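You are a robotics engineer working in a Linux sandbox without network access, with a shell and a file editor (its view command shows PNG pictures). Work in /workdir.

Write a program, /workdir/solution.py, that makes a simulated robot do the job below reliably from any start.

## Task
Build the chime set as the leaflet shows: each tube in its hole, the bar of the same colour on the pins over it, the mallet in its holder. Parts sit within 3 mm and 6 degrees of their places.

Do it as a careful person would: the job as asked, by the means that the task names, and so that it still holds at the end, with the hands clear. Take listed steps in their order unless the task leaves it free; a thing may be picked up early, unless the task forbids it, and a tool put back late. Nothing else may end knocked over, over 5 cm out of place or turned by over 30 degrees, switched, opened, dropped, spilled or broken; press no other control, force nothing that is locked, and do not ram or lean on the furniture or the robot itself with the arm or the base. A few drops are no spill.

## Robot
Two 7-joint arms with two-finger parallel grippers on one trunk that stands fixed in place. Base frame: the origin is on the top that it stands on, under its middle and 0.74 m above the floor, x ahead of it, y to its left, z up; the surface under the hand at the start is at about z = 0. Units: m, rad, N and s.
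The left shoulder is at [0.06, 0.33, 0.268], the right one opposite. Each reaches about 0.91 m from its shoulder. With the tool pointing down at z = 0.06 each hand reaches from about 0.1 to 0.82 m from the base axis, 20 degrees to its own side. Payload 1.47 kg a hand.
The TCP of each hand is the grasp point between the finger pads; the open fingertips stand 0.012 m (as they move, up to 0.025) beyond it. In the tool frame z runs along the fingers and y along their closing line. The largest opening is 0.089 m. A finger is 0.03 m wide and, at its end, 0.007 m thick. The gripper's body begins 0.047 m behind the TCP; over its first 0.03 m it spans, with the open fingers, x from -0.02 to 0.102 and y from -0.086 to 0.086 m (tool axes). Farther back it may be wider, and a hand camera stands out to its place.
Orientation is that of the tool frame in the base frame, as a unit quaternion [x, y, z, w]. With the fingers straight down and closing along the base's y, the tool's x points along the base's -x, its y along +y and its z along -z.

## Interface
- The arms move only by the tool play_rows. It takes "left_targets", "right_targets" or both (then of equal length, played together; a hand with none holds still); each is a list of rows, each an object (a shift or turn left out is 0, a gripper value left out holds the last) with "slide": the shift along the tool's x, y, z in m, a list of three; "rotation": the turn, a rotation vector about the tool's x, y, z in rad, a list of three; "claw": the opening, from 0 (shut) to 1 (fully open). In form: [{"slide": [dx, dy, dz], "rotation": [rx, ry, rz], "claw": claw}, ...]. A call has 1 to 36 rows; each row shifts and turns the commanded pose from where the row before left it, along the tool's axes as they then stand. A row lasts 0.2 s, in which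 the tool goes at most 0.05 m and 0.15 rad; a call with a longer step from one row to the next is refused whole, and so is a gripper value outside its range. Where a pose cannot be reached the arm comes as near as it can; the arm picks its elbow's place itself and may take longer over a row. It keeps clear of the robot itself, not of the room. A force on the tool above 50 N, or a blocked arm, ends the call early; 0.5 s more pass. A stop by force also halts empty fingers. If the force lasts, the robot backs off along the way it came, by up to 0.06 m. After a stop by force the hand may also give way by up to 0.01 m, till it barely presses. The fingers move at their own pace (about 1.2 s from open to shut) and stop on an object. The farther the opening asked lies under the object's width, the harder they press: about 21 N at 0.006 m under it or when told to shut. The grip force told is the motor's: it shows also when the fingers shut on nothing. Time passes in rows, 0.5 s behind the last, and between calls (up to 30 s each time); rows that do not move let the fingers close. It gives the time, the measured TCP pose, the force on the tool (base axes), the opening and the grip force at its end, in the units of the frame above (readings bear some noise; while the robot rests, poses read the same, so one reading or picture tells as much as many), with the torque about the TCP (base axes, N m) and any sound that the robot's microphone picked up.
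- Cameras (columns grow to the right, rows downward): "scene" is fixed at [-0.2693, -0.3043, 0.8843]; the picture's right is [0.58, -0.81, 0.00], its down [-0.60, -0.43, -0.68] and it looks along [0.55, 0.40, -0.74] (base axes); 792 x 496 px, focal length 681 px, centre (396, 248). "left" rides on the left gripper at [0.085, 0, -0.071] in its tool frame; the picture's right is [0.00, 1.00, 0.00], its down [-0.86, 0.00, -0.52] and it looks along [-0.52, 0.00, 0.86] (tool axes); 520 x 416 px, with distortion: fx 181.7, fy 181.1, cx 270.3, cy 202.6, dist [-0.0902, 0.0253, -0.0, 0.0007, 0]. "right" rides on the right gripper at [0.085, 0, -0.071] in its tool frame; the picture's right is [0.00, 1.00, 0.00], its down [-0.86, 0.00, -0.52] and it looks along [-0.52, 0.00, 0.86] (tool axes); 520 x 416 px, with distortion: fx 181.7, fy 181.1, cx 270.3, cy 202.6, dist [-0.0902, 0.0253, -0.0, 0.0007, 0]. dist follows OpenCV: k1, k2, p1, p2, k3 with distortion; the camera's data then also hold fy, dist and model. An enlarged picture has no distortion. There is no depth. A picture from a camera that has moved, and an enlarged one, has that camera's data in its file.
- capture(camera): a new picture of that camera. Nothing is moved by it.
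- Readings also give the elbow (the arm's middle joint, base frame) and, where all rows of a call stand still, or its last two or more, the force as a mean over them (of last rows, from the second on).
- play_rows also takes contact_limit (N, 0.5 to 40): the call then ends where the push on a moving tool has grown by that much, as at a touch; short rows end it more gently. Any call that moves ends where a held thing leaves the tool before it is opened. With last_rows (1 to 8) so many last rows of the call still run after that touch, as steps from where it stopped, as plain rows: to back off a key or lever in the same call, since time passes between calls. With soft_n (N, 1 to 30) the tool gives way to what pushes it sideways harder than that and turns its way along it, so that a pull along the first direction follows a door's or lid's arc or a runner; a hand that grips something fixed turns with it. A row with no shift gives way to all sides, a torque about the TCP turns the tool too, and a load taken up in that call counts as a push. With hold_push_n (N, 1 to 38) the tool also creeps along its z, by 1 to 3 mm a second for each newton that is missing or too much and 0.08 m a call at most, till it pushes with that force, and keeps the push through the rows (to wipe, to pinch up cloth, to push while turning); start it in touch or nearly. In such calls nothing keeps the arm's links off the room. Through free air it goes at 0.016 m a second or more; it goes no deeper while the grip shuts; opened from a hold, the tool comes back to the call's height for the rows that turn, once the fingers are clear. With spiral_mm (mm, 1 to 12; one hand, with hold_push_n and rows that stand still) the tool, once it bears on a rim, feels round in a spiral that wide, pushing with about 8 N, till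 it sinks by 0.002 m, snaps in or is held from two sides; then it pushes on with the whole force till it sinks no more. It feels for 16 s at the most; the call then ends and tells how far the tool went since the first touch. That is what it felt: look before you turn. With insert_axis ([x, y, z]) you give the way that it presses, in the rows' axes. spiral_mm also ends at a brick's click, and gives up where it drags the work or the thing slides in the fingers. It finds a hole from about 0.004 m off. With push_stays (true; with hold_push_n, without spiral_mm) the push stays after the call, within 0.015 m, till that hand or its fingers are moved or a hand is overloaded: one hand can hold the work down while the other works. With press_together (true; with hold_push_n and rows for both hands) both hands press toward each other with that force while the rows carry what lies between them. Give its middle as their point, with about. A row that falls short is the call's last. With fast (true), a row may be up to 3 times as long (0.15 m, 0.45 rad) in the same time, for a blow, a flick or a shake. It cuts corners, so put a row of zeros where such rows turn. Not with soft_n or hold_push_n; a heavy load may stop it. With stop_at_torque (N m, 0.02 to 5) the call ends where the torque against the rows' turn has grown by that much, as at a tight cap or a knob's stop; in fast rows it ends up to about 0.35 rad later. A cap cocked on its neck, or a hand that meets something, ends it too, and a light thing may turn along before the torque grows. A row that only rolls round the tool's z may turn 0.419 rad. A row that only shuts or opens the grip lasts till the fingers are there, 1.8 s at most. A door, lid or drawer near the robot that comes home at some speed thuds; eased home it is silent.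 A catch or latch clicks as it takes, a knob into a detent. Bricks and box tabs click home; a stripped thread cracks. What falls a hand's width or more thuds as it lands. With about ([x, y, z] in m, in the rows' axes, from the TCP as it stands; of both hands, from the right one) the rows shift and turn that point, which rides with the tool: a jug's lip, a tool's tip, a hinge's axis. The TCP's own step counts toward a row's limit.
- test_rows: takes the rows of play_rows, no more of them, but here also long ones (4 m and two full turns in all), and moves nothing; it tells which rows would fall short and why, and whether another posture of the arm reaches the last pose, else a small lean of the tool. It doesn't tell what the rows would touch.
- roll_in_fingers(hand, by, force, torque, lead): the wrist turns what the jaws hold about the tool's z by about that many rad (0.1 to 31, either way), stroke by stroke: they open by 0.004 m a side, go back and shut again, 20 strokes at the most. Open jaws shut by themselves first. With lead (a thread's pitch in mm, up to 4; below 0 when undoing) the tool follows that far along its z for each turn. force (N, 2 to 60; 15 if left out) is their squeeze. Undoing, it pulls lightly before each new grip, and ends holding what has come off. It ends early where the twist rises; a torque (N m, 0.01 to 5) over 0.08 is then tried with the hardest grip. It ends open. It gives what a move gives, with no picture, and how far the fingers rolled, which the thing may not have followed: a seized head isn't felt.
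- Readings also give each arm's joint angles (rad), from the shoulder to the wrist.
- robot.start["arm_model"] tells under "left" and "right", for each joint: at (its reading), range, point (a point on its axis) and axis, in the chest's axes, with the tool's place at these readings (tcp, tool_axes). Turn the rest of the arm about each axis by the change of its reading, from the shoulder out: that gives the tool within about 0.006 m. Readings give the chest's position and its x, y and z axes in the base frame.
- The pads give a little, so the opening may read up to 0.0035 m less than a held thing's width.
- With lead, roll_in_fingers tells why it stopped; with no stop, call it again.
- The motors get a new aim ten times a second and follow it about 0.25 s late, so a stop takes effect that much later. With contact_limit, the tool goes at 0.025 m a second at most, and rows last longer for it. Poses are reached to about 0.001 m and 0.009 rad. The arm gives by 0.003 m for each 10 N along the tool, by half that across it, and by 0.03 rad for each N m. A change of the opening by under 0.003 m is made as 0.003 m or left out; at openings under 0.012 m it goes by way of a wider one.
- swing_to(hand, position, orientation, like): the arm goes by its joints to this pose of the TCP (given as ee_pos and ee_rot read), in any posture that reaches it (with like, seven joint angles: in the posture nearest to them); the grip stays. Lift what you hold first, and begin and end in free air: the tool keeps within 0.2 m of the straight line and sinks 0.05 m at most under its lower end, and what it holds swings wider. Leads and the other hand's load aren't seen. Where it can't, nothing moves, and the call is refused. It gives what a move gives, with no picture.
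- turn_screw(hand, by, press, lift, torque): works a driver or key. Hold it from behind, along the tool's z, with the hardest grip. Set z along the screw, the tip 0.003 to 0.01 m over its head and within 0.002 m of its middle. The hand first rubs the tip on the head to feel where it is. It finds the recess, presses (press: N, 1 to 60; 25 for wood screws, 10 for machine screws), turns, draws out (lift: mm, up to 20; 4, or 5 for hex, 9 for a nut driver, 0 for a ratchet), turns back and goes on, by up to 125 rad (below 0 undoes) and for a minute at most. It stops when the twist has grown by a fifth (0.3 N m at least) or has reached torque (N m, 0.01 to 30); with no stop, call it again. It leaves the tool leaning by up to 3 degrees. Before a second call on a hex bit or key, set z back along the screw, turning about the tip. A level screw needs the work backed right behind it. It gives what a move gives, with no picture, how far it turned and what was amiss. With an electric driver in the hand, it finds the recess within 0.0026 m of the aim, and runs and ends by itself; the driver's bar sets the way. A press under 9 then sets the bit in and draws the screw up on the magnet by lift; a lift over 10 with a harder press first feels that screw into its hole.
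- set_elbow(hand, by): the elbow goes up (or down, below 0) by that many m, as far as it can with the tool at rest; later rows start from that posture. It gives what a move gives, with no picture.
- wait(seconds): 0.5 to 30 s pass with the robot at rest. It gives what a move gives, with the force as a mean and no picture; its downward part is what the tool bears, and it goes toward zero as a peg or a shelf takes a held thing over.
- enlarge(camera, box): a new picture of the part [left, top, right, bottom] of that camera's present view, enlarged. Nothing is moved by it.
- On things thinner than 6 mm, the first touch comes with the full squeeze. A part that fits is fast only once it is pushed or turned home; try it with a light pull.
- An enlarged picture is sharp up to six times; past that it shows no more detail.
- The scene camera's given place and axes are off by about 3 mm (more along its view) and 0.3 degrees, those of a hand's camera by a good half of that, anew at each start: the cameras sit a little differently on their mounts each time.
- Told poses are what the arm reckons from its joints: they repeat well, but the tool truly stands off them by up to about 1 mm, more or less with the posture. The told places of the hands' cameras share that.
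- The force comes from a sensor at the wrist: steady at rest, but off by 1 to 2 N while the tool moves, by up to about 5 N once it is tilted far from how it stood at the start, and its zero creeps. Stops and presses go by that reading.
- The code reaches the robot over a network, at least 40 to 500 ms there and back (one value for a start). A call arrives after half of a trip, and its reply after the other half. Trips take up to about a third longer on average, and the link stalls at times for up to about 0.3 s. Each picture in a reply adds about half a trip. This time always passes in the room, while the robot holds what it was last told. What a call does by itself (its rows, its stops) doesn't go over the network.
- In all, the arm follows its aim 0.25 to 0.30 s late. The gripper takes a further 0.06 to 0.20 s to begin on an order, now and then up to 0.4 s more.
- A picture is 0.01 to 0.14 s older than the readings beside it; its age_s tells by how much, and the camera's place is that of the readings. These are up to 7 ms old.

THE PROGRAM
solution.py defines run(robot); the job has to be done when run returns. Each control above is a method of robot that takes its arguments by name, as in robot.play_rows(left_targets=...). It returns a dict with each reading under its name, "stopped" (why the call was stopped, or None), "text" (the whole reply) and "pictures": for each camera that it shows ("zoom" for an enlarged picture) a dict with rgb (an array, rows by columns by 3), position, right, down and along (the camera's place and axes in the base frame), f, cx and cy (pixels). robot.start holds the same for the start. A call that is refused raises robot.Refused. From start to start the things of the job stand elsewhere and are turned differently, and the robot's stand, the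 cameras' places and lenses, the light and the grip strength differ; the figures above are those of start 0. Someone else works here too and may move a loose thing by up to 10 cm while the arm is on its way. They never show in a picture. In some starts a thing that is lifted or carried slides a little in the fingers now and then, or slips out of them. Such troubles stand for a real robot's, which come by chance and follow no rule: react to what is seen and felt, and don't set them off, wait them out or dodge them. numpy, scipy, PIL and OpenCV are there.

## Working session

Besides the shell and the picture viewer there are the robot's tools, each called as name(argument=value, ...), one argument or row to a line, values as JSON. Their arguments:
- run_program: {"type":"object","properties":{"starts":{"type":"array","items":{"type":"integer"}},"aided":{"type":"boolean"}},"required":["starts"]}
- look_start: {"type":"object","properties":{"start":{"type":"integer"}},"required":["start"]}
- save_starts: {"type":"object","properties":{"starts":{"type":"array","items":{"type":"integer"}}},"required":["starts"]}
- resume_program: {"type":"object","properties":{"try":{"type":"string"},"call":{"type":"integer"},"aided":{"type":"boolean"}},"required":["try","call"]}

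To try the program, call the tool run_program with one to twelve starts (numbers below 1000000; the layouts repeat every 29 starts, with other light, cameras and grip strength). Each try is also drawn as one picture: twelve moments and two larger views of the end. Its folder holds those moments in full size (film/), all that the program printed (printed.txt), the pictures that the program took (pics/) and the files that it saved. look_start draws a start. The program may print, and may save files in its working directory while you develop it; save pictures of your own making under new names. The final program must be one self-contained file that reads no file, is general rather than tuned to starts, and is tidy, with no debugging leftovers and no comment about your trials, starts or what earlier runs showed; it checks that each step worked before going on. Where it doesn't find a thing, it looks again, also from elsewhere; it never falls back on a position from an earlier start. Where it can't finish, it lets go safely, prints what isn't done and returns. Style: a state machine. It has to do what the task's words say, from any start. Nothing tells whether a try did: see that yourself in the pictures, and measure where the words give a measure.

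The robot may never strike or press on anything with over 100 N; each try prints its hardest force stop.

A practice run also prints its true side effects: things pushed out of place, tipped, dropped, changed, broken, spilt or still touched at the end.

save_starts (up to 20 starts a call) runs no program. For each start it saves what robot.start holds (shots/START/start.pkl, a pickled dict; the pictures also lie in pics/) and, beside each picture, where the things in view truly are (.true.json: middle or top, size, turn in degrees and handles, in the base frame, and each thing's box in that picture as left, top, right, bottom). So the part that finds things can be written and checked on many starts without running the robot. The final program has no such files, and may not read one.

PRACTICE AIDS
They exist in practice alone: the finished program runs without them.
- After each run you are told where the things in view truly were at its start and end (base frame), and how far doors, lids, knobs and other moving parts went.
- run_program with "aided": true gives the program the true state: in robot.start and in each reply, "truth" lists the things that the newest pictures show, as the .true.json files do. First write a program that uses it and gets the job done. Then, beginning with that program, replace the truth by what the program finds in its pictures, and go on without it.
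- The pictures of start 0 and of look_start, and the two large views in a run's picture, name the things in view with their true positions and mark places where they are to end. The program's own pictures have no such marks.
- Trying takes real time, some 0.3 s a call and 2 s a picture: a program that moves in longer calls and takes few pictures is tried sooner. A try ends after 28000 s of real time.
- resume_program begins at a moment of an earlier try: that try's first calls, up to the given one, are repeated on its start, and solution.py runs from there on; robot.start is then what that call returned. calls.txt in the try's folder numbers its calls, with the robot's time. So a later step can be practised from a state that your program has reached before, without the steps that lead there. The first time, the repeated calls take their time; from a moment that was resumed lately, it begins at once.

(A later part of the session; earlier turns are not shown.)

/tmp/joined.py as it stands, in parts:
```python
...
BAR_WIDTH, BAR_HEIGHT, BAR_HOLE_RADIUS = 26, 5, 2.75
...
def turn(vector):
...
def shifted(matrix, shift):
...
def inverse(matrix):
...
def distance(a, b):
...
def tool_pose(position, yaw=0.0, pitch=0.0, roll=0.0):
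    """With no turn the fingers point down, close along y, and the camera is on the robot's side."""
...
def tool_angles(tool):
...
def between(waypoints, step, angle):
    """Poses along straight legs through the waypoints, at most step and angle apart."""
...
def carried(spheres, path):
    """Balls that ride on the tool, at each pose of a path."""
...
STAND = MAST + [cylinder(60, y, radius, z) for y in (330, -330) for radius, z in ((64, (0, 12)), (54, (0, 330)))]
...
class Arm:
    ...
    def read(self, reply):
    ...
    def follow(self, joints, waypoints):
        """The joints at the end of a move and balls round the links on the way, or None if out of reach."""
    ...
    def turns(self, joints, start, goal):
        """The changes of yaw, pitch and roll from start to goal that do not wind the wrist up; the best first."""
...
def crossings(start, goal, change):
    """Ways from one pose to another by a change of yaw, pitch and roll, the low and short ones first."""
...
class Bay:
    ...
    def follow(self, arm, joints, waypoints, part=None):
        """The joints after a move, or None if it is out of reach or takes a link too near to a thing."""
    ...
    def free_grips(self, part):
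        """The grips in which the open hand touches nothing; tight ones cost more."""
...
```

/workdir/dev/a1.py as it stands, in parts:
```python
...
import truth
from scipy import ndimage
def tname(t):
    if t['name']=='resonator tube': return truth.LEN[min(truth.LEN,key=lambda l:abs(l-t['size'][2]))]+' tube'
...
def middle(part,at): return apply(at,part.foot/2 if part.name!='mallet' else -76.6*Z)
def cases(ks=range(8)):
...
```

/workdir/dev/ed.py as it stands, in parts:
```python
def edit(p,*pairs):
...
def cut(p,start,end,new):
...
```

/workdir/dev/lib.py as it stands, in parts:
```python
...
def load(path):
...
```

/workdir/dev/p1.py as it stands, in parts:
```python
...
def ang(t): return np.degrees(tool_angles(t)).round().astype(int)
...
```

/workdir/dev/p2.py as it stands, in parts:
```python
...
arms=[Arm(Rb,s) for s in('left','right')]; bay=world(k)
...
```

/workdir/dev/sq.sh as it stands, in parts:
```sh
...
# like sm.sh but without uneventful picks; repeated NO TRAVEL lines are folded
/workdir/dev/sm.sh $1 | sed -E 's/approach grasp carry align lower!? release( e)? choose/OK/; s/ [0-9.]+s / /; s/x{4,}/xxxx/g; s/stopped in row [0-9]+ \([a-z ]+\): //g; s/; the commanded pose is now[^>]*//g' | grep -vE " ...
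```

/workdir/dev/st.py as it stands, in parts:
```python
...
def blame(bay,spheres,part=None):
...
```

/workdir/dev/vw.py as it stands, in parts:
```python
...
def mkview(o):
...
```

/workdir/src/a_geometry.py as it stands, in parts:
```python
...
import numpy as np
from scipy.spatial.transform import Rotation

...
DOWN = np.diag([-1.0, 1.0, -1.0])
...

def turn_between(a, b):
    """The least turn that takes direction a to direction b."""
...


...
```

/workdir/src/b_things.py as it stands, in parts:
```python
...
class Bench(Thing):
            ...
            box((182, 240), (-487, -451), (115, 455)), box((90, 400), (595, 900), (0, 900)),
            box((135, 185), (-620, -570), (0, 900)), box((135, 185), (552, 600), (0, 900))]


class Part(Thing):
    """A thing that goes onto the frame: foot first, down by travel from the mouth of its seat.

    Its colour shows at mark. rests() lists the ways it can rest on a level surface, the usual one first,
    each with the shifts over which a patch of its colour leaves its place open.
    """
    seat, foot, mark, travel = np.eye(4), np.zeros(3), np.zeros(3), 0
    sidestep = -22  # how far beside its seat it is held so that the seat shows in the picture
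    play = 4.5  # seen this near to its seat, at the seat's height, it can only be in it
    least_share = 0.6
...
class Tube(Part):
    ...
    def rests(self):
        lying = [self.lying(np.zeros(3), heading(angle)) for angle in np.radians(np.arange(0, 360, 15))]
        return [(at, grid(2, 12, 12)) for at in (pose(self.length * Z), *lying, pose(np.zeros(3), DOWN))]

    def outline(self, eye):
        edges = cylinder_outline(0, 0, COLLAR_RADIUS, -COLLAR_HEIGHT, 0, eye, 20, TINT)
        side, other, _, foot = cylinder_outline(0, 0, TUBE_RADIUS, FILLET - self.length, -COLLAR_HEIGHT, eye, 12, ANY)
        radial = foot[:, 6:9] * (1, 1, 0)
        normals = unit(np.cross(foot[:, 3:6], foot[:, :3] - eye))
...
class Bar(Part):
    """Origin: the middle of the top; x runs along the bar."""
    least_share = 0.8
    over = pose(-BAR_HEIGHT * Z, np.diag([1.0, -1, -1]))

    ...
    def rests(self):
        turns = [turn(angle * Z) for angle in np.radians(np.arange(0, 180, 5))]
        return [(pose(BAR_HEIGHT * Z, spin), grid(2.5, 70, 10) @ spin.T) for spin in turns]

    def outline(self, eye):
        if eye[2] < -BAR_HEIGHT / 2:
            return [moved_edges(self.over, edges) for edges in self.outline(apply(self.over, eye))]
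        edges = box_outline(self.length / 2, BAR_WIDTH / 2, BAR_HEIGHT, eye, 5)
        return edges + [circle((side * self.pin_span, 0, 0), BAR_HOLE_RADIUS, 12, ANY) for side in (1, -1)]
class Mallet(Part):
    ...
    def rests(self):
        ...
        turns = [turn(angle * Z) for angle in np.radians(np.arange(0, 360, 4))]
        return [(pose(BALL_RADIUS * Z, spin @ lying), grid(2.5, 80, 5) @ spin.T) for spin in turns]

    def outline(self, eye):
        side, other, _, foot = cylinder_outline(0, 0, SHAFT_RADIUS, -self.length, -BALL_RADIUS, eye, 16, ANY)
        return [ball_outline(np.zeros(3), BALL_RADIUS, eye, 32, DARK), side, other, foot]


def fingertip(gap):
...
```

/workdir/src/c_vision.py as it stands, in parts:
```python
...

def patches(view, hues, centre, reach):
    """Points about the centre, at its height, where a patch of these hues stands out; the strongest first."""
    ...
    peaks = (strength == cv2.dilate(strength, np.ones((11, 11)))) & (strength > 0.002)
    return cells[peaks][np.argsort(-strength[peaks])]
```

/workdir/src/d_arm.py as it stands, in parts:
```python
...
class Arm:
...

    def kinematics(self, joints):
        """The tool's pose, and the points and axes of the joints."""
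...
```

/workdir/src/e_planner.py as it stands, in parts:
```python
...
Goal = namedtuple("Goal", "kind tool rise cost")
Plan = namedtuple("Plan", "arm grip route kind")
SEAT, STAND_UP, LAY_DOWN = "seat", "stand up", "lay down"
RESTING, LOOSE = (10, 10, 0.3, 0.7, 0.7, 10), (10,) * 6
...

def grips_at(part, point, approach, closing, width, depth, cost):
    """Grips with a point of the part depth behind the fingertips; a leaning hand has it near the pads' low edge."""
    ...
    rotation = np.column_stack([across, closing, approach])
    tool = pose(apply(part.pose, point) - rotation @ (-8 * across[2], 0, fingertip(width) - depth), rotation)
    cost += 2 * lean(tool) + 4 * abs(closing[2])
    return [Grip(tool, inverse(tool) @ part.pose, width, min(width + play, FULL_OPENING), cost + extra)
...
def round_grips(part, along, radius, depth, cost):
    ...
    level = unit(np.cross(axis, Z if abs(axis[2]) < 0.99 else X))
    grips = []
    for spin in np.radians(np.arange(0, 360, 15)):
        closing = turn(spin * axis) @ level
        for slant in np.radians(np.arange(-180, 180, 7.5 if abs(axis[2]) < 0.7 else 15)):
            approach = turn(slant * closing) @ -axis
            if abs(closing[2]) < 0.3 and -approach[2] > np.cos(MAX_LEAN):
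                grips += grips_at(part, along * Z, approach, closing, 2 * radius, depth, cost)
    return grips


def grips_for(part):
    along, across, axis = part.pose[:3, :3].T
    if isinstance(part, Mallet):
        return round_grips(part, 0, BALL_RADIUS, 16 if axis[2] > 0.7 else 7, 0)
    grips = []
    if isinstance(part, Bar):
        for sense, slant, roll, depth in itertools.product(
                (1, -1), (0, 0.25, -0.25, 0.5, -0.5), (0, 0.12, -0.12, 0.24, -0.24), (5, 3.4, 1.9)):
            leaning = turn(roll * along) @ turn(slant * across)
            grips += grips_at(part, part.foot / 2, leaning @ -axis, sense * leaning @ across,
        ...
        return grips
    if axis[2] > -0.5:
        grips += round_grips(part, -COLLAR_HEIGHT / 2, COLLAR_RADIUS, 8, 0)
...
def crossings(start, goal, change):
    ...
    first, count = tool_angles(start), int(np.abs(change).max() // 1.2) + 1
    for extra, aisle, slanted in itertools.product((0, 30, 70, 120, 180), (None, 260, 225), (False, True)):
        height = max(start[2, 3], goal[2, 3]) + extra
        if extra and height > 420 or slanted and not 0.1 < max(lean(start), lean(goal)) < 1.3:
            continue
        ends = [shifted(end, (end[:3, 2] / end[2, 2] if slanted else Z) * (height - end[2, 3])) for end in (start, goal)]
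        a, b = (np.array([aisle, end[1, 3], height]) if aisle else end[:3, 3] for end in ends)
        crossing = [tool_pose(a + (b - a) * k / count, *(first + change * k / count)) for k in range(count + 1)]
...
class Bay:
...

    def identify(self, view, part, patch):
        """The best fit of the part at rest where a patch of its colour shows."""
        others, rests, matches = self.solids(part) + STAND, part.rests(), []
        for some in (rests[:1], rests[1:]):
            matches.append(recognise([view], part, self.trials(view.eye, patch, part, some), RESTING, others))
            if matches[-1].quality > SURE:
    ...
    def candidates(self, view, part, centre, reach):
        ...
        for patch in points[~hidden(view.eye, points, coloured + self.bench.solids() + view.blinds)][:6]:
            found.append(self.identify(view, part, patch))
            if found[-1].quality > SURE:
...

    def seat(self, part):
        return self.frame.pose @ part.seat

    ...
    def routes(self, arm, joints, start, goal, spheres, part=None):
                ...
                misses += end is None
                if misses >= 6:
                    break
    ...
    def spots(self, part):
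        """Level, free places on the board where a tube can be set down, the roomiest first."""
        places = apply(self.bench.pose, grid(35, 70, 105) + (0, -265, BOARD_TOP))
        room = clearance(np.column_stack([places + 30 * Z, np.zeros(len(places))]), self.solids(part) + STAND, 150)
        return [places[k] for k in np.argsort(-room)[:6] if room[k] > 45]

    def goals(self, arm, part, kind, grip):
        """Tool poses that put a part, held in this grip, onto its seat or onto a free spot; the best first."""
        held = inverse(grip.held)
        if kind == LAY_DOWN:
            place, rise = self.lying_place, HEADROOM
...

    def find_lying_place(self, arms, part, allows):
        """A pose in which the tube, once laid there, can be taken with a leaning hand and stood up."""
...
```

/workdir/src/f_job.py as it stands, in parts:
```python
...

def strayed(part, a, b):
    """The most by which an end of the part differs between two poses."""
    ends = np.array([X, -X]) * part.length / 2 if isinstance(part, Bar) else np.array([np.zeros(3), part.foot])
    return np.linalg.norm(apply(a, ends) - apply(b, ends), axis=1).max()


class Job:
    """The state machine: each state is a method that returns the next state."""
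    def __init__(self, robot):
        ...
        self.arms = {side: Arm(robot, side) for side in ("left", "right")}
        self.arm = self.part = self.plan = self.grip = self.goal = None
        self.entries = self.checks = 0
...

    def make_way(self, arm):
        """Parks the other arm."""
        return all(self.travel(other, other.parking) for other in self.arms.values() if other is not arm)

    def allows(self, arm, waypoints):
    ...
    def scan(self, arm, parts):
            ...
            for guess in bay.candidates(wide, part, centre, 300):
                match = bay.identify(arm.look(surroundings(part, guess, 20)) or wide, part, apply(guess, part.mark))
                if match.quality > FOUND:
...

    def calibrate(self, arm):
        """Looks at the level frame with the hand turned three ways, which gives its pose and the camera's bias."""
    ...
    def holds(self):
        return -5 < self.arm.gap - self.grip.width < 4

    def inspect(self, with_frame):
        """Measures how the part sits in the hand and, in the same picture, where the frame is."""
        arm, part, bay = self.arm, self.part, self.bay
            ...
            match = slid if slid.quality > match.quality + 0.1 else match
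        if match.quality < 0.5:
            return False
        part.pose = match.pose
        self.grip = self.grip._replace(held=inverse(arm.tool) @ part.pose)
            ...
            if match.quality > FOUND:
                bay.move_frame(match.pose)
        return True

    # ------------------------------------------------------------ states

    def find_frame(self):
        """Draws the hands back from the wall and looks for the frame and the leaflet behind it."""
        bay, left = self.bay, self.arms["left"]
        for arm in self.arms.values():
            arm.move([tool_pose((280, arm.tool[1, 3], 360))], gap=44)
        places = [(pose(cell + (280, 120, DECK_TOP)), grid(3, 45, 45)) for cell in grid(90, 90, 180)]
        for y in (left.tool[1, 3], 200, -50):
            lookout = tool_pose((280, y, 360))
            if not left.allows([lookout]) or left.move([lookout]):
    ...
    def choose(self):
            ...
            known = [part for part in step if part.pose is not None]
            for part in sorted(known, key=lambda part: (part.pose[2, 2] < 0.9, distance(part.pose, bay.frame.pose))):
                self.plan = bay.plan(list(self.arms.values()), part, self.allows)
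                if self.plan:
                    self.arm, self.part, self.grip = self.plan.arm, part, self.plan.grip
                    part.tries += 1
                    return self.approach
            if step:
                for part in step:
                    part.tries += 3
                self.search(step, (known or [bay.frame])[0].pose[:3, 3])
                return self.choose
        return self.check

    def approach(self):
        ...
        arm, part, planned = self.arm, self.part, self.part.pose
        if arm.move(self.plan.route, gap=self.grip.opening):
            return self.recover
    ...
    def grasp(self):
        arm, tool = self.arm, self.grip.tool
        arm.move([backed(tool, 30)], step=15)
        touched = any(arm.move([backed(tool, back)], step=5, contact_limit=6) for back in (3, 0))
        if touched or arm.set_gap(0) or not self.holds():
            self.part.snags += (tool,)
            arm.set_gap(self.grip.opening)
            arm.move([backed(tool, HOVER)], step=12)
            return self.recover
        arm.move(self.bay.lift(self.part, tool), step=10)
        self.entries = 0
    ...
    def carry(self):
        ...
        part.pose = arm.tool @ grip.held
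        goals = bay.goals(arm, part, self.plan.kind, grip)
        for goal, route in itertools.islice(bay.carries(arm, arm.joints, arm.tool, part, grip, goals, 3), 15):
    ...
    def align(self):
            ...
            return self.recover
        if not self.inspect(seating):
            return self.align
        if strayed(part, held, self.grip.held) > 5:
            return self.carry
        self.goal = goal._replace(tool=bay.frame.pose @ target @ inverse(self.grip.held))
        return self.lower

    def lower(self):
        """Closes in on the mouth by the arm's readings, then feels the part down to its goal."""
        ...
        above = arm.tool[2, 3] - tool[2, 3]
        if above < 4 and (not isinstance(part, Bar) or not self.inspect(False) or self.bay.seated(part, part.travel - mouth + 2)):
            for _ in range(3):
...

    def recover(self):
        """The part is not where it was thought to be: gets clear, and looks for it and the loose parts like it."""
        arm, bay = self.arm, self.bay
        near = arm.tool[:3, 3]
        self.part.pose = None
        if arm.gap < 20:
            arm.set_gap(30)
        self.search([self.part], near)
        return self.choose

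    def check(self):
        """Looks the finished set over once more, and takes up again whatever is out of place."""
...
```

```bash
cd /workdir; cp -r src /tmp/src_016b; cat > /tmp/e1.py <<'E'
import sys; sys.path.insert(0,'/workdir/dev')
from ed import *
edit('src/a_geometry.py',('from scipy.spatial','from scipy import ndimage\nfrom scipy.spatial'),
('''def turn_between(a, b):''','''def turned(order, *degrees):
    """Turns about the fixed axes, one after the other."""
    return Rotation.from_euler(order, degrees, degrees=True).as_matrix()


def turn_between(a, b):'''))
edit('src/b_things.py',
('''            box((135, 185), (-620, -570), (0, 900)), box((135, 185), (552, 600), (0, 900))]
''','''            box((135, 185), (-620, -570), (0, 900)), box((135, 185), (552, 600), (0, 900))]
    woodwork = [box((93, 106), (-410, 392), (0, 20)), box((-93, -106), (-410, 392), (0, 20)),
                box((-106, 106), (-410, -397), (0, 20)), box((-900, 900), (160, 900), (0, 60)),
                box((-75, 75), (-145, 145), (0, 300)), box((170, 900), (-900, 900), (0, 900))]
'''),
('''    each with the shifts over which a patch of its colour leaves its place open.
''','''    each with the shifts over which a patch of its colour leaves its place open. tumbles() does the same
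    for any pose that goes with a streak of its colour: its direction, and the slack along it.
'''),
('''        return [(at, grid(2, 12, 12)) for at in (pose(self.length * Z), *lying, pose(np.zeros(3), DOWN))]
''','''        return [(at, grid(2, 12, 12)) for at in (pose(self.length * Z), *lying, pose(np.zeros(3), DOWN))]

    def tumbles(self, *_):
        return [(turned("yz", tilt, yaw), grid(3, 6, 6, 9)) for tilt in range(0, 181, 15)
                for yaw in np.linspace(0, 360, int(24 * np.sin(np.radians(tilt))) + 1, endpoint=False)]
'''),
('''        return [(pose(BAR_HEIGHT * Z, spin), grid(2.5, 70, 10) @ spin.T) for spin in turns]
''','''        return [(pose(BAR_HEIGHT * Z, spin), grid(2.5, 70, 10) @ spin.T) for spin in turns]

    def tumbles(self, pitch, yaw, slack):
        shifts = grid(1, slack / 5, 2, 4) * (5, 3, 3) @ turned("yz", pitch, yaw).T
        return [(turned("xyz", roll, pitch + nod, yaw), shifts) for nod in (-4, 0, 4) for roll in range(-75, 91, 15)]
'''),
('''        return [(pose(BALL_RADIUS * Z, spin @ lying), grid(2.5, 80, 5) @ spin.T) for spin in turns]
''','''        return [(pose(BALL_RADIUS * Z, spin @ lying), grid(2.5, 80, 5) @ spin.T) for spin in turns]

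    def tumbles(self, pitch, yaw, slack):
        shifts = grid(1, slack / 3, 2, 3) * (3, 2, 2) @ turned("yz", pitch, yaw).T
        return [(turned("yz", pitch + nod + sense, yaw + shake), shifts)
                for nod, shake, sense in itertools.product((-3, 0, 3), (-2, 0, 2), (90, -90))]
'''),
('''    seat, foot, mark, travel = np.eye(4), np.zeros(3), np.zeros(3), 0
''','''    seat, foot, mark, travel = np.eye(4), np.zeros(3), np.zeros(3), 0
    lengthwise = Z
'''),
('''    least_share = 0.8
''','''    least_share, lengthwise = 0.8, X
'''))
edit('src/c_vision.py',('''    return cells[peaks][np.argsort(-strength[peaks])]
''','''    return cells[peaks][np.argsort(-strength[peaks])]


def streaks(views, hues, least, centre, known, screens):
    """Clouds of points about the centre, outside the known solids, that pass a tint in all views which show them.

    Each is given by its middle, its direction and its length; the strongest come first.
    """
    cells = (centre * (1, 1, 0) + 88 * Z + grid(4, 180, 220, 88)).reshape(91, 111, -1, 3)
    tints = np.array([tint(view.sample(cells.reshape(91, -1, 3), hues)) for view in views]).reshape(-1, *cells.shape[:3])
    some = (tints > least).sum(0) >= 2
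    points = cells[some]
    shown = np.array([view.shows(points) & ~hidden(view.eye, points, screens + view.blinds) for view in views])
    levels = np.where(shown, np.log(np.maximum(tints[:, some] - least, 0) + 0.01), 0).sum(0)
    free = clearance(np.column_stack([points, np.zeros(len(points))]), known) > 0
    strength = np.zeros(some.shape)
    strength[some] = np.exp(levels / np.maximum(shown.sum(0), 1)) * free * (shown.sum(0) >= 2) * shown.mean(0) ** 0.5
    strength = ndimage.gaussian_filter(strength, 0.7)
    while strength.max() > 0.04:
        labels = ndimage.label(strength > strength.max() / 2)[0]
        cloud = labels == labels.flat[strength.argmax()]
        if cloud.sum() > 8:
            points, weights = cells[cloud], strength[cloud] ** 2
            direction = np.linalg.eigh(np.cov(points.T, aweights=weights))[1][:, 2]
            yield np.average(points, 0, weights), direction, np.ptp(points @ direction)
        strength[ndimage.binary_dilation(cloud, iterations=3)] = 0
'''))
edit('src/e_planner.py',('''    def seat(self, part):
''','''    def identify_loose(self, views, part, middle, direction, length):
        """The best fit of the part, in any pose, to a streak of its colour."""
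        pitch, yaw = np.degrees([-np.arcsin(direction[2]), np.arctan2(direction[1], direction[0])])
        tumbles = part.tumbles(pitch, yaw, np.clip((part.length - length) / 2 + 12, 12, 60))
        trials = [(pose(middle - spin @ part.mark, spin), shifts) for spin, shifts in tumbles]
        return recognise(views, part, trials, LOOSE, self.solids(part) + STAND, count=12)

    def loose_candidates(self, views, part, centre):
        """Poses in which wide pictures from several sides may show the part, the likeliest first."""
        known = [*self.leaflet.solids(10), *self.frame.solids(), *self.bench.solids(8), *self.supports()[:2]]
        if part is self.mallet:
            least = 0.1
            known += placed(self.bench.pose, Bench.woodwork) + [s for other in self.parts for s in other.solids(6)]
        else:
            deck = apply(self.frame.pose, grid(6, 60, 120))[None]
            wood = np.concatenate([[0], *(tint(view.sample(deck, part.hues))[view.shows(deck)] for view in views)])
            least = np.percentile(wood, 80) + 0.04
            known += [s for other in self.parts if other.hues == part.hues for s in other.solids(6)]
        found = []
        for streak in itertools.islice(streaks(views, part.hues, least, centre, known, self.frame.solids(-2)[:3]), 4):
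            found.append(self.identify_loose(views, part, *streak))
            if found[-1].quality > SURE:
                break
        else:
            found += [fit(views, part, guess, LOOSE, 5, self.solids(part) + STAND)
                      for view in views[:2] for guess in self.candidates(view, part, centre, 300)]
        return [match.pose for match in sorted(found, key=lambda match: -match.quality)[:3] if match.quality > 0.4]

    def seat(self, part):
'''))
E
python3 /tmp/e1.py; cat > dev/a3.py <<'E'
exec(open('a1.py').read().split('def clouds')[0])
for tag,V,r,bay,part,T,off in cases([int(a) for a in sys.argv[2:]] or range(8)):
    if sys.argv[1] not in part.name: continue
    views=[mkview(V[r['views'][j][0]]) for j in (0,1,2,3)]
    t=time.time(); G=bay.loose_candidates(views,part,r['near']); tr=T[part.name]; c=1000*np.array(tr['centre'])+off
    E=[round(float(np.linalg.norm(middle(part,g)-c)),1) for g in G]; Q=[round(float(fit(views,part,g,LOOSE,1,bay.solids(part)+STAND).quality),2) for g in G]
    if not E or E[0]>3.5: print(tag,part.name,E,Q,'tilt',tr['tilt'],[round(np.degrees(np.arccos(g[2,2]))) for g in G],f'{time.time()-t:.0f}s',flush=True)
    else: print(f'ok{Q[0]}',end=' ',flush=True)
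E
cd dev; export OMP_NUM_THREADS=1; (python3 a3.py "" 0 1 2 3 > /tmp/o1 2>&1 &  python3 a3.py "" 4 5 6 7 > /tmp/o2 2>&1; wait); cat /tmp/o1 /tmp/o2
```

```text
ok0.99 ok0.97 ok0.99 ok0.98 ok0.9 ok0.8 ok0.82 0:7 mallet [262.2, 1.1, 230.9] [0.0, 0.81, 0.71] tilt 87 [87, 86, 167] 46s
ok0.97 ok0.98 ok0.97 1:3 yellow bar [] [] tilt 1 [] 35s
ok0.91 ok0.93 ok0.84 ok0.98 ok0.96 ok0.99 ok0.89 2:4 orange tube [52.0, 199.7, 124.0] [0.67, 0.66, 0.58] tilt 10 [117, 78, 177] 38s
ok0.85 ok0.94 ok0.93 3:1 red bar [6.5] [0.84] tilt 28 [25] 4s
ok0.95 ok0.99 ok0.87 ok0.92 ok0.88 ok0.98 ok0.93 ok0.97 ok0.99 ok0.99 ok0.99 ok0.87 ok0.9 ok0.88 ok0.74 ok0.99 ok0.99 ok0.96 ok0.99 5:4 red tube [6.9] [0.87] tilt 88 [79] 10s
ok0.83 ok0.94 ok0.94 ok0.96 ok0.99 ok0.78 ok0.94 ok0.83 ok0.9 ok0.89 6:8 mallet [5.3, 14.8, 225.6] [0.65, 0.59, 0.56] tilt 88 [90, 88, 92] 37s
ok0.99 ok0.99 ok0.99 ok0.89 ok0.73 ok0.91 ok0.8 ok0.96 
```

```bash
cd /workdir; cat > /tmp/e2.py <<'E'
import sys; sys.path.insert(0,'/workdir/dev')
from ed import *
edit('src/b_things.py',
('''    lengthwise = Z
''','''    lengthwise = Z
    aloft = 60  # with its middle higher than this it lies on top of something
'''),
('''    least_share, lengthwise = 0.8, X
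''','''    least_share, lengthwise, aloft = 0.8, X, 26
'''))
edit('src/c_vision.py',('''def patches(view''','''def lettering(view, bar):
    """How far the middle of a bar's visible face has marks that are whiter than the face beside it."""
    whites = [view.sample(apply(bar.pose, grid(0.5, reach, 7) + shift * X)[None], bar.hues)[0, :, :3].min(1)
              for shift, reach in ((0, 7), (-16, 3), (16, 3))]
    middle, *flanks = (np.percentile(white, 95) + 10 for white in whites)
    return middle / np.mean(flanks)


def patches(view'''))
edit('src/e_planner.py',
('''Plan = namedtuple("Plan", "arm grip route kind")
SEAT, STAND_UP, LAY_DOWN = "seat", "stand up", "lay down"''','''Plan = namedtuple("Plan", "arm grip route kind")
SEAT, STAND_UP, LAY_DOWN, HAND_OVER = "seat", "stand up", "lay down", "hand over"'''),
('''def grips_at(part, point, approach, closing, width, depth, cost):''','''def grips_at(part, point, approach, closing, width, depth, cost, aside=0):'''),
('''    tool = pose(apply(part.pose, point) - rotation @ (-8 * across[2], 0, fingertip(width) - depth), rotation)
''','''    on_pads = (np.clip(aside - 8 * across[2], -10, 10), 0, fingertip(width) - depth)
    tool = pose(apply(part.pose, point) - rotation @ on_pads, rotation)
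'''),
('''    grips = []
    for spin in np.radians(np.arange(0, 360, 15)):
        closing = turn(spin * axis) @ level
        for slant in np.radians(np.arange(-180, 180, 7.5 if abs(axis[2]) < 0.7 else 15)):
            approach = turn(slant * closing) @ -axis
            if abs(closing[2]) < 0.3 and -approach[2] > np.cos(MAX_LEAN):
                grips += grips_at(part, along * Z, approach, closing, 2 * radius, depth, cost)
    return grips


def grips_for(part):
    along, across, axis = part.pose[:3, :3].T
''','''    lying = abs(axis[2]) < 0.7
    holds = [(depth, cost, 0), (4, cost + 1.5, 0), (4, cost + 2, 10), (4, cost + 2, -10)][:4 if lying else 1]
    grips = []
    for spin in np.radians(np.arange(0, 360, 15)):
        closing = turn(spin * axis) @ level
        for slant, hold in itertools.product(np.radians(np.arange(-180, 180, 7.5 if lying else 15)), holds):
            approach = turn(slant * closing) @ -axis
            if abs(closing[2]) < 0.3 and -approach[2] > np.cos(MAX_LEAN):
                grips += grips_at(part, along * Z, approach, closing, 2 * radius, *hold)
    return grips


def bar_grips(part):
    """The grips across a bar from the side of its face."""
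    along, across, axis = part.pose[:3, :3].T
    end, grips = part.length / 2 - 6, []
    for offset, sense, slant, roll, depth in itertools.product(
            (0, 20, -20, 42, -42, end, -end), (1, -1), (0, 0.25, -0.25, 0.5, -0.5), (0, 0.12, -0.12, 0.24, -0.24),
            (5, 3.4, 1.9)):
        leaning = turn(roll * along) @ turn(slant * across)
        cost = 0.7 * (5 - depth) + 2 * abs(slant) + 4 * abs(roll) + abs(offset) / 20
        grips += grips_at(part, part.foot / 2 + offset * X, leaning @ -axis, sense * leaning @ across,
                          BAR_WIDTH, depth + 7 * abs(roll), cost)
    return grips


def grips_for(part):
    axis = part.pose[:3, 2]
'''))
cut('src/e_planner.py','''    grips = []
    if isinstance(part, Bar):
        for sense''','''    if axis[2] > -0.5''','''    if isinstance(part, Bar):
        return bar_grips(part)
    grips = []
''')
edit('src/e_planner.py',
('''    def identify(self, view, part, patch):
        """The best fit of the part at rest where a patch of its colour shows."""''','''    def identify(self, views, part, patch):
        """The best fit of the part at rest where a patch of its colour shows."""'''),
('''recognise([view], part, self.trials(view.eye, patch, part, some), RESTING, others))''','''recognise(views, part, self.trials(views[0].eye, patch, part, some), RESTING, others))'''),
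('''found.append(self.identify(view, part, patch))''','''found.append(self.identify([view], part, patch))'''),
('''        found = []
        for streak in''','''        others = self.solids(part) + STAND
        found = [fit(views, part, self.seat(part), LOOSE, 5, others)]
        for streak in'''),
('''fit(views, part, guess, LOOSE, 5, self.solids(part) + STAND)''','''fit(views, part, guess, LOOSE, 5, others)'''),
('''    def seat(self, part):
''','''    def verify(self, views, part, guess):
        """The best fit near a guess in close pictures from several sides; a pose at rest is preferred."""
        mark = apply(guess, part.mark)
        loose = best_of([fit(views, part, guess, LOOSE, 4, self.solids(part) + STAND),
                         self.identify_loose(views, part, mark, guess[:3, :3] @ part.lengthwise, part.length)])
        resting = self.identify(views, part, mark)
        return resting if resting.quality > loose.quality - 0.05 else loose

    def seat(self, part):
'''),
('''        """Level, free places on the board where a tube can be set down, the roomiest first."""''','''        """Level, free places on the board where a part can be set down, the roomiest first."""'''),
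('''if room[k] > 45]''','''if room[k] > (85 if isinstance(part, Bar) else 45)]'''),
('''        """Tool poses that put a part, held in this grip, onto its seat or onto a free spot; the best first."""
        held = inverse(grip.held)
''','''        """Tool poses that bring a part, held in this grip, to a goal of this kind; the best first."""
        held = inverse(grip.held)
        if kind == HAND_OVER:
            places = [(self.bench.pose[0, 3] - 25, 22 * arm.sign, height) for height in (280, 340)]
            return [Goal(kind, tool_pose(place, np.pi, 0, arm.sign * np.pi / 2), 0, 0) for place in places]
'''),
('''    def find_lying_place(''','''    def takeovers(self, giver, taker, part):
        """Grips, with the ways to them, in which one hand can take a bar from the other and then seat it."""
        hand = placed(giver.tool, hand_body(giver.gap))
        for grip in sorted(bar_grips(part), key=lambda grip: grip.cost + abs(taker.twist(grip.tool))):
            spheres = hand_balls(grip.opening)
            if clearance(carried(spheres, [grip.tool]), hand).min() > 9 and self.goals(taker, part, SEAT, grip):
                routes = self.routes(taker, taker.joints, taker.tool, backed(grip.tool, HOVER), spheres)
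                yield grip, next(routes, (None,))[0]

    def find_lying_place('''))
edit('src/f_job.py',
('''STILL = ''','''# Places to look at one spot from: the tool's x in the bench's axes, its y from the spot, and its yaw.
ROUND = ((-50, 50, -90), (-10, 110, 180), (-10, -110, 180), (-50, -50, 90))
STILL = '''),
('''self.arm = self.part = self.plan = self.grip = self.goal = None''','''self.arm = self.part = self.grip = self.route = self.kind = self.goal = None'''),
('''    def make_way(self, arm):
        """Parks the other arm."""
        return all(self.travel(other, other.parking) for other in self.arms.values() if other is not arm)
''','''    def other(self, arm):
        return next(other for other in self.arms.values() if other is not arm)

    def make_way(self, arm):
        return self.travel(self.other(arm), self.other(arm).parking)
'''),
('''bay.identify(arm.look(surroundings(part, guess, 20)) or wide, part,''','''bay.identify([arm.look(surroundings(part, guess, 20)) or wide], part,'''),
('''    def calibrate(self, arm):''','''    def encircle(self, spot, points):
        """Pictures of the points from four sides of a spot."""
        arm = min(self.arms.values(), key=lambda arm: abs(spot[1] - arm.shoulder[1]) + 200 * arm.parked())
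        y, views = np.clip(apply(inverse(self.bay.bench.pose), spot)[1], -400, 350), []
        for x, aside, yaw in ROUND[::1 if tool_angles(arm.tool)[0] < 0 else -1]:
            if self.visit(arm, (x, y + aside, 300), yaw):
                views.append(arm.look(points, 1 / 3))
        return list(filter(None, views))

    def hunt(self, part, near):
        """Looks for a part in any pose, near a place first; gives the loose parts that turn out to have moved too."""
        bay, part.pose = self.bay, None
        stretches = sorted(apply(bay.bench.pose, grid(300, 0, 300)), key=lambda spot: abs(spot[1] - near[1]))
        for spot in (near * (1, 1, 0), *stretches):
            wide = self.encircle(spot, spot + grid(250, 250, 250))
            for guess in bay.loose_candidates(wide, part, spot) if len(wide) > 1 else ():
                close = self.encircle(guess[:3, 3], surroundings(part, guess, 20))
                match = bay.verify(close, part, guess) if len(close) > 1 else NO_MATCH
                if match.quality > FOUND:
                    part.pose = match.pose
                    return bay.disturbed(wide, part)
        return []

    def calibrate(self, arm):'''),
('''        """Measures how the part sits in the hand and, in the same picture, where the frame is."""''','''        """Measures how the part sits in the hand and, in the same picture, where the frame is; gives the picture."""'''),
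('''        if match.quality < 0.5:
            return False
''','''        if match.quality < 0.5:
            return None
'''),
('''                bay.move_frame(match.pose)
        return True
''','''                bay.move_frame(match.pose)
        return view

    def close_in(self, arm, grip):
        """Goes into a grip and shuts the fingers; draws back again unless they then hold the part."""
        arm.move([backed(grip.tool, 30)], step=15)
        touched = any(arm.move([backed(grip.tool, back)], step=5, contact_limit=6) for back in (3, 0))
        if not touched and not arm.set_gap(0) and arm.holds(grip.width):
            return True
        arm.set_gap(grip.opening)
        arm.move([backed(grip.tool, HOVER)], step=12)
        return False
'''),
('''        return -5 < self.arm.gap - self.grip.width < 4''','''        return self.arm.holds(self.grip.width)'''),
('''key=lambda part: (part.pose[2, 2] < 0.9, distance(part.pose, bay.frame.pose))):
                self.plan = bay.plan(list(self.arms.values()), part, self.allows)
                if self.plan:
                    self.arm, self.part, self.grip = self.plan.arm, part, self.plan.grip
''','''key=bay.precedence):
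                plan = bay.plan(list(self.arms.values()), part, self.allows)
                if plan:
                    self.part, (self.arm, self.grip, self.route, self.kind) = part, plan
'''),
('''                for part in step:
                    part.tries += 3
                self.search(step, (known or [bay.frame])[0].pose[:3, 3])
                return self.choose
''','''                part = min(step, key=lambda part: part.tries)
                part.tries += 3
                self.hunt(part, (part if part in known else bay.frame).pose[:3, 3])
                return self.choose
'''),
('''arm.move(self.plan.route, gap''','''arm.move(self.route, gap'''),
('''        arm.move([backed(tool, 30)], step=15)
        touched = any(arm.move([backed(tool, back)], step=5, contact_limit=6) for back in (3, 0))
        if touched or arm.set_gap(0) or not self.holds():
            self.part.snags += (tool,)
            arm.set_gap(self.grip.opening)
            arm.move([backed(tool, HOVER)], step=12)
            return self.recover
''','''        if not self.close_in(arm, self.grip):
            self.part.snags += (tool,)
            return self.recover
'''),
('''bay.goals(arm, part, self.plan.kind, grip)''','''bay.goals(arm, part, self.kind, grip)'''),
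('''        if not self.inspect(seating):
            return self.align
        if strayed(part, held, self.grip.held) > 5:
            return self.carry
''','''        view = self.inspect(seating)
        if view is None:
            return self.align
        if goal.kind == HAND_OVER:
            return self.hand_over
        if seating and isinstance(part, Bar) and lettering(view, part) < 1.2:
            self.kind, self.grip = HAND_OVER, self.grip._replace(held=self.grip.held @ Bar.over)
            return self.carry
        if strayed(part, held, self.grip.held) > 5:
            return self.carry
'''),
('''    def lower(self):''','''    def hand_over(self):
        """Passes a bar that is held face down to the other hand, which takes it from the side of its letter."""
        giver, taker = self.arm, self.other(self.arm)
        for grip, route in itertools.islice(self.bay.takeovers(giver, taker, self.part), 12):
            if route and taker.allows(route + [grip.tool]):
                if not taker.move(route, gap=grip.opening) and self.close_in(taker, grip):
                    giver.set_gap(self.grip.opening)
                    giver.move([backed(giver.aim, HOVER)], step=12)
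                    self.arm, self.grip, self.kind, self.entries = taker, grip, SEAT, 0
                break
        else:
            self.kind, self.grip = STAND_UP, self.grip._replace(held=self.grip.held @ Bar.over)
        self.make_way(self.arm)
        self.arm.set_gap(0)
        return self.carry if self.holds() else self.recover

    def lower(self):'''),
('''if above < 4 and (not isinstance(part, Bar) or not self.inspect(False) or self.bay.seated(part, part.travel - mouth + 2)):''',
 '''on_pins = isinstance(part, Bar) and kind == SEAT
        if above < 4 and (not on_pins or not self.inspect(False) or self.bay.seated(part, part.travel - mouth + 2)):'''))
cut('src/f_job.py','''    def recover(self):''','''    def check(self)''','''    def recover(self):
        """The part is not where it was thought to be: looks for it, and for whatever it has shifted."""
        near, lost = self.arm.tool[:3, 3], [self.part]
        self.part.pose = None
        if self.arm.gap < 20:
            self.arm.set_gap(30)
        for part in lost:
            lost += [other for other in self.hunt(part, near) if other not in lost]
        return self.choose

''')
edit('src/e_planner.py',('''    def seat(self, part):
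''','''    def disturbed(self, views, part):
        """The loose parts near this one that the pictures do not show where they were."""
        near = [other for other in self.parts if other is not part and other.pose is not None
                and not self.seated(other) and distance(other.pose, part.pose) < 150]
        matches = [fit(views, other, other.pose, RESTING, 4, self.solids(other) + STAND) for other in near]
        return [other for other, match in zip(near, matches)
                if match.quality < FOUND or strayed(other, other.pose, match.pose) > 3]

    def precedence(self, part):
        """What lies on top of something is taken first, a lying tube last, and else the nearest to the frame."""
        return apply(part.pose, part.foot / 2)[2] < part.aloft, part.pose[2, 2] < 0.9, distance(part.pose, self.frame.pose)

    def seat(self, part):
'''),('''def grips_at(''','''def strayed(part, a, b):
    """The most by which an end of the part differs between two poses."""
    ends = part.foot / 2 + np.outer((0.5, -0.5), part.length * part.lengthwise)
    return np.linalg.norm(apply(a, ends) - apply(b, ends), axis=1).max()


def grips_at('''))
cut('src/f_job.py','def strayed(','class Job','')
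edit('src/d_arm.py',('''    def kinematics(self''','''    def holds(self, width):
        return -5 < self.gap - width < 4

    def kinematics(self'''))
E
python3 /tmp/e2.py; cat > dev/l1.py <<'E'
from vw import *
import collections
R=collections.defaultdict(list)
for d in sorted(glob.glob('/workdir/runs/01[346]_start*')):
    V,S=pickle.load(open(d+'/views.pkl','rb'))
    for i,o in enumerate(V):
        for name,at,q,st,sp,others in o['fits']:
            if 'bar' in name and sp[:3]==(4,1,4) and q>.5:
                b=THINGS[name]; b.pose=at; R[name].append((round(float(lettering(mkview(o),b)),2),d[-11:],i))
for n,r in R.items(): print(n,len(r),sorted(r)[:3],sorted(r)[len(r)//2][0])
E
cd dev; python3 l1.py; python3 p1.py 22 0 1 2>&1 | cut -c1-200
```

```text
green bar 32 [(1.88, '014_start13', 50), (1.94, '/014_start9', 43), (1.95, '/013_start1', 41)] 2.12
orange bar 32 [(2.25, '016_start27', 53), (2.26, '/013_start3', 45), (2.27, '014_start13', 54)] 2.43
red bar 34 [(2.04, '/013_start3', 49), (2.04, '014_start13', 58), (2.05, '/013_start1', 49)] 2.24
blue bar 35 [(1.65, '014_start13', 66), (1.72, '014_start13', 67), (1.83, '016_start19', 52)] 2.06
yellow bar 34 [(2.12, '014_start11', 75), (2.15, '016_start27', 64), (2.16, '014_start11', 74)] 2.38
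start 22
  FAIL blue tube [ 422.94 -100.52   16.22]
start 0
  blue tube    right lay down at[ 430. -122.   33.] [168  20   0] w30/42 gap6.2 c1.1 -> [215. -88.  45.] [90 20  0] h189 q[ 0.8  0.2 -0.3  2.6 -0.9  0.2  1.6] 5.0s
  blue tube    left  stand up at[215. -95.  44.] [ 90 -25   0] w30/42 gap10.0 c0.9 -> [ 207. -132.   54.] [120  60   0] h80 q[ 0.5  0.8  0.9  1.8 -0.7  1.4  0.2] 2.6s
  blue bar     left  seat     at[285. 501.  45.] [180   0   0] w26/38 gap1.8 c1.7 -> [285.  99. 127.] [180   0   0] h155 q[ 0.4 -0.6 -1.3  2.8 -0.9  0.7  0. ] 0.7s
  yellow bar   left  seat     at[285. 545.  45.] [180   0   0] w26/38 gap10.0 c0.0 -> [285. 189. 127.] [180   0   0] h155 q[ 0.6 -0.7 -1.5  2.7 -1.1  0.9  0. ] 0.5s
  mallet       right seat     at[ 340. -170.  186.] [-150    0    0] w24/36 gap10.0 c0.0 -> [335.  40. 231.] [180   0   0] h281 q[ 1.7 -1.  -1.   2.5 -0.8  1.3  0.7] 0.1s
start 1
  blue bar     left  seat     at[235. 451.  45.] [180   0   0] w26/38 gap1.8 c1.7 -> [235.  49. 127.] [180   0   0] h155 q[ 0.3 -1.3 -1.4  3.  -1.3  1.3  0.2] 0.5s
  yellow bar   left  seat     at[235. 495.  45.] [180   0   0] w26/38 gap10.0 c0.0 -> [235. 139. 127.] [180   0   0] h155 q[ 0.4 -1.5 -1.5  2.9 -1.4  1.6  0.2] 0.6s
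```

```bash
cd /workdir/dev; cat > p3.py <<'E'
exec(open('p2.py').read().split('G=grips_for')[0])
F=bay.free_grips(part); print(len(F)); a=arms[1]
bay.lying_place=bay.find_lying_place(arms,part,lambda a,w:True); print(bay.lying_place is not None)
for g in sorted(F,key=lambda g:g.cost)[:10]:
    hover,lift=backed(g.tool,HOVER),bay.lift(part,g.tool)
    way=between([hover,g.tool,*lift],6,1); r=bay.room(hand_balls(g.opening),way,part)
    goals=bay.goals(a,part,LAY_DOWN,g); rt=next(bay.routes(a,a.joints,a.tool,hover,hand_balls(44)),None)
    print(ang(g.tool),g.width,g.opening,round(g.cost,1),'room',r.min().round(1),r.argmin(),len(r),blame(bay,carried(hand_balls(g.opening),way),part),len(goals),rt is not None, round(a.twist(g.tool),2))
E
python3 p3.py | tail -12
```

```text
 [   0.      0.      0.      1.  ]] [401. 130.   0.]
9
True
[50  2 15] 25.0 37.0 3.7 room -9.7 0 18 ['bench:-10', 'leaflet:11', 'mallet:3', 'supports:2'] 1 True -2.69
[48 -5 15] 30.34 42.34 4.1 room 5.3 10 18 ['bench:8', 'leaflet:5', 'mallet:7', 'supports:4'] 1 False -2.71
[50  2 15] 25.0 32.0 4.5 room -9.7 0 18 ['bench:-10', 'leaflet:11', 'mallet:3', 'supports:1'] 1 True -2.69
[48 -5 15] 30.34 37.34 4.8 room 6.1 10 18 ['bench:8', 'leaflet:6', 'mallet:7', 'supports:4'] 1 False -2.71
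[50  2 15] 25.0 37.0 5.1 room -10.1 0 18 ['bench:-10', 'leaflet:11', 'mallet:3', 'supports:4'] 1 True -2.69
[-136   20  -16] 25.0 37.0 5.3 room -0.6 0 18 ['leaflet:6', 'mallet:-1', 'supports:1'] 1 True 0.44
[50  2 15] 25.0 32.0 5.9 room -10.1 0 18 ['bench:-10', 'leaflet:11', 'mallet:3', 'supports:3'] 1 True -2.69
[-136   20  -16] 25.0 37.0 6.5 room 1.6 10 18 ['leaflet:2', 'mallet:3', 'supports:3'] 1 True 0.43
[-136   20  -16] 25.0 32.0 7.3 room 1.6 10 18 ['leaflet:2', 'mallet:3', 'supports:2'] 1 True 0.43
```

```bash
cd /workdir/dev; cat > p3.py <<'E'
exec(open('p2.py').read().split('G=grips_for')[0])
F=sorted(bay.free_grips(part),key=lambda g:g.cost); a=arms[1]; g=F[1]; hover=backed(g.tool,HOVER)
for ch in a.turns(a.joints,a.tool,hover):
  print(np.degrees(ch))
  for w in itertools.islice(crossings(a.tool,hover,ch),6):
    f=a.follow(a.joints,[a.tool]+w)
    print(f and f[0].round(1), f and blame(bay,f[1]), blame(bay,carried(hand_balls(44),between([a.tool]+w,12,.08))))
g=F[7]; hover=backed(g.tool,HOVER); lift=bay.lift(part,g.tool)
bay.lying_place=bay.find_lying_place(arms,part,lambda a,w:True)
route,j=next(bay.routes(a,a.joints,a.tool,hover,hand_balls(44)))
f=a.follow(j,[hover,g.tool,*lift]); print(f[0],blame(bay,f[1]))
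goal=bay.goals(a,part,LAY_DOWN,g)[0]; print(goal.tool[:3,3],ang(goal.tool))
print(bay.room(hand_balls(g.width),between([shifted(goal.tool,goal.rise*Z),goal.tool],8,1),part))
E
python3 p3.py | tail -22
```

```text
{'chime set leaflet': ([0.456, 0.13, 0.149], [0.42, 0.11, 0.297]), 'chime work board': ([0.285, 0.13, 0.026], [0.79, 0.2, 0.052])}
[[   0.59   -0.45    0.67  422.94]
 [  -0.45    0.5     0.74 -100.52]
 [  -0.67   -0.74    0.09   16.22]
 [   0.      0.      0.      1.  ]] [401. 130.   0.]
[-42.    -5.09  15.  ]
[-0.4  0.1  0.8  2.4  0.3  0.7  2.4] [] ['bench:8', 'mallet:3']
[-0.3  0.1  0.7  2.4  0.3  0.7  2.4] [] ['bench:-27', 'mallet:6']
[-1.5 -0.2  1.9  2.4  0.7  0.9  2.2] [] ['bench:8', 'mallet:3']
[-0.8  0.2  1.2  2.4  0.2  0.7  2.5] [] ['bench:-27', 'mallet:6']
[-1.3 -0.6  1.6  2.3  1.   1.1  2. ] [] ['bench:8', 'mallet:3']
[-1.5 -0.3  1.9  2.4  0.7  0.9  2.2] [] ['bench:-27', 'mallet:6']
[ 0.8  -0.01 -0.39  2.63  0.92  0.48 -1.23] []
[ 215.   -116.08   48.63] [90 20  0]
[10. 10. 10.]
```

```bash
cd /workdir; cat > /tmp/e3.py <<'E'
import sys; sys.path.insert(0,'/workdir/dev')
from ed import *
edit('src/e_planner.py',
('''for extra, aisle, slanted in itertools.product((0, 30, 70, 120, 180), (None, 260, 225), (False, True)):''','''for extra, aisle, slant in itertools.product((0, 30, 70, 120, 180), (None, 260, 225), (0, 1, 0.4)):'''),
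('''or slanted and not''','''or slant and not'''),
('''        ends = [shifted(end, (end[:3, 2] / end[2, 2] if slanted else Z) * (height - end[2, 3])) for end in (start, goal)]
''','''        ends = [shifted(end, (Z + slant * (end[:3, 2] / min(end[2, 2], -0.1) - Z)) * (height - end[2, 3]))
                for end in (start, goal)]
'''),('if misses >= 6:','if misses >= 9:'))
edit('src/f_job.py',('lettering(view, part) < 1.2','lettering(view, part) < 1.35'))
E
python3 /tmp/e3.py; cd dev; export OMP_NUM_THREADS=1; (python3 p1.py 22 0 2 4 6 7 9 11 13 15 > /tmp/o1 2>&1 & python3 p1.py 16 19 20 21 23 24 25 27 28 > /tmp/o2 2>&1; wait); cat /tmp/o1 /tmp/o2 | grep -v " seat  " | cut -c1-170
```

```text
start 22
  FAIL blue tube [ 422.94 -100.52   16.22]
start 0
  blue tube    right lay down at[ 430. -122.   33.] [168  20   0] w30/42 gap6.2 c1.1 -> [215. -88.  45.] [90 20  0] h189 q[ 0.8  0.2 -0.3  2.6 -0.9  0.2  1.6] 4.8s
  blue tube    left  stand up at[215. -95.  44.] [ 90 -25   0] w30/42 gap10.0 c0.9 -> [ 207. -132.   54.] [120  60   0] h80 q[ 0.5  0.8  0.9  1.8 -0.7  1.4  0.2] 2.0s
start 2
  blue tube    left  lay down at[ 77. -29.  32.] [-7 28  0] w30/42 gap7.4 c1.1 -> [ 165. -136.   44.] [90 28  0] h67 q[ 2.   0.2 -0.7  2.5  0.8  0.9 -2.6] 1.9s
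  blue tube    left  stand up at[ 165. -145.   44.] [ 90 -25   0] w30/42 gap10.0 c0.9 -> [ 219. -126.   54.] [180  60   0] h80 q[ 0.9  0.7  0.6  1.7 -0.4  1.3  0.1] 1.2s
start 4
  green tube   right stand up at[138. 125.  32.] [-14 -26   0] w30/42 gap10.0 c0.9 -> [250. -92.  59.] [-90  60   0] h105 q[ 0.8  0.6  0.8  2.1 -1.   1.1 -0.6] 1.6s
  blue tube    right lay down at[132. -55.  33.] [178   2   0] w30/42 gap10.0 c0.1 -> [215. -91.  45.] [-90   2   0] h71 q[-1.9  0.2  3.2  2.9 -0.1  0.4  1.4] 5.8s
  blue tube    left  stand up at[215. -95.  44.] [ 90 -25   0] w30/42 gap10.0 c0.9 -> [207. -97.  54.] [120  60   0] h80 q[ 0.4  0.8  1.   1.8 -0.8  1.4  0.2] 3.1s
Traceback (most recent call last):
  File "/workdir/dev/p1.py", line 48, in <module>
    sim(a,route+[goal.tool]); part.pose=bay.seat(part) if pl.kind==SEAT else goal.tool@g.held
    ~~~^^^^^^^^^^^^^^^^^^^^^
  File "/workdir/dev/p1.py", line 26, in sim
    f=arm.follow(arm.joints,[arm.tool]+w); assert f is not None
                                                  ^^^^^^^^^^^^^
AssertionError
start 16
  red tube     right stand up at[ 103. -149.   32.] [ -4 -28   0] w30/42 gap10.0 c1.0 -> [ 250. -193.   86.] [-90  60   0] h102 q[ 1.5 -0.5  0.3  3.2 -0.5  0.6 -0.8] 0.8s
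start 19
  yellow tube  right stand up at[ 222. -330.   32.] [ 85 -27   0] w30/42 gap10.0 c0.9 -> [ 269. -126.   69.] [180  60   0] h85 q[-0.  -0.7 -0.9  3.2 -0.2  0.7  1.2] 0.7s
start 20
  green tube   right stand up at[138.  87.  32.] [-24 -26   0] w30/42 gap10.0 c0.9 -> [ 250. -142.   59.] [-90  60   0] h105 q[ 1.4  0.3  0.2  2.2 -0.6  0.9 -0.7] 1.4s
start 21
  yellow tube  right stand up at[ 126. -214.   35.] [  7 -26 -17] w30/42 gap10.0 c3.6 -> [ 250. -146.   71.] [-90  60   0] h117 q[ 1.7 -0.6  0.1  3.2 -0.5  0.9 -1.1] 0.9s
start 23
  blue tube    right stand up at[138. -10.  38.] [-24 -24 -16] w30/42 gap2.2 c5.6 -> [ 250. -149.   50.] [-90  60   0] h102 q[ 1.2  0.2  0.3  2.4 -0.4  1.  -0.9] 1.3s
start 24
  green tube   right lay down at[ 388. -273.   32.] [-14  -4 -15] w30/42 gap10.0 c1.6 -> [ 165. -193.   45.] [-90  -4   0] h189 q[ 1.2  0.  -0.9  2.7 -0.4  0.6 -2.2] 6.2s
  green tube   right stand up at[ 170. -200.   47.] [-98  25 -17] w30/42 gap10.0 c3.6 -> [ 145. -141.   62.] [  0 -60   0] h81 q[ 0.6 -0.9 -0.8  3.3 -0.2  0.8 -1.2] 4.6s
start 25
  yellow tube  right lay down at[ 137. -250.   32.] [178 -26   0] w30/42 gap10.0 c0.9 -> [ 215. -145.   44.] [-90 -26   0] h67 q[ 0.8 -0.6 -0.5  3.2 -0.1  0.9  0.5] 2.0s
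  yellow tube  right stand up at[ 215. -153.   44.] [-90  27   0] w30/42 gap10.0 c0.9 -> [ 207. -217.   69.] [-60 -60   0] h85 q[ 1.1 -0.6 -1.   3.3 -0.5  0.2 -1. ] 1.1s
  green tube   right lay down at[147. 234.  33.] [134   3   0] w30/42 gap10.0 c0.1 -> [ 215. -144.   45.] [-90   3   0] h141 q[ 1.5  0.6 -0.   1.8 -0.   0.8  2.3] 3.9s
  green tube   right stand up at[ 215. -148.   44.] [ 90 -26   0] w30/42 gap10.0 c0.9 -> [ 199. -126.   59.] [180  60   0] h79 q[ 1.1 -0.6 -0.4  3.2  0.8  0.2  1.6] 1.7s
start 27
  green tube   right lay down at[ 404. -116.   32.] [-173    4    0] w25/32 gap4.9 c2.4 -> [ 215. -110.   44.] [90  4  0] h70 q[ 0.6  0.2 -0.   2.5 -0.1  0.4  0.5] 2.3s
  green tube   right stand up at[ 215. -148.   44.] [ 90 -26   0] w30/42 gap10.0 c0.9 -> [ 199. -126.   59.] [-180   60    0] h79 q[ 1.1 -0.6 -0.5  3.3  0.5  0.1  1.7] 1.
start 28
  green tube   right lay down at[ 431. -203.   30.] [ 81 -11  -4] w48/60 gap10.0 c1.7 -> [217. -75.  42.] [ 0  0 -4] h248 q[ 0.6  0.1 -0.3  2.6  0.6  0.3  1.5] 7.9s
  green tube   right stand up at[215. -98.  44.] [ 90 -26   0] w30/42 gap10.0 c0.9 -> [ 199. -111.   59.] [-180   60    0] h79 q[ 0.4 -0.4  0.7  3.   1.6  0.4  1.1] 1.5s
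```

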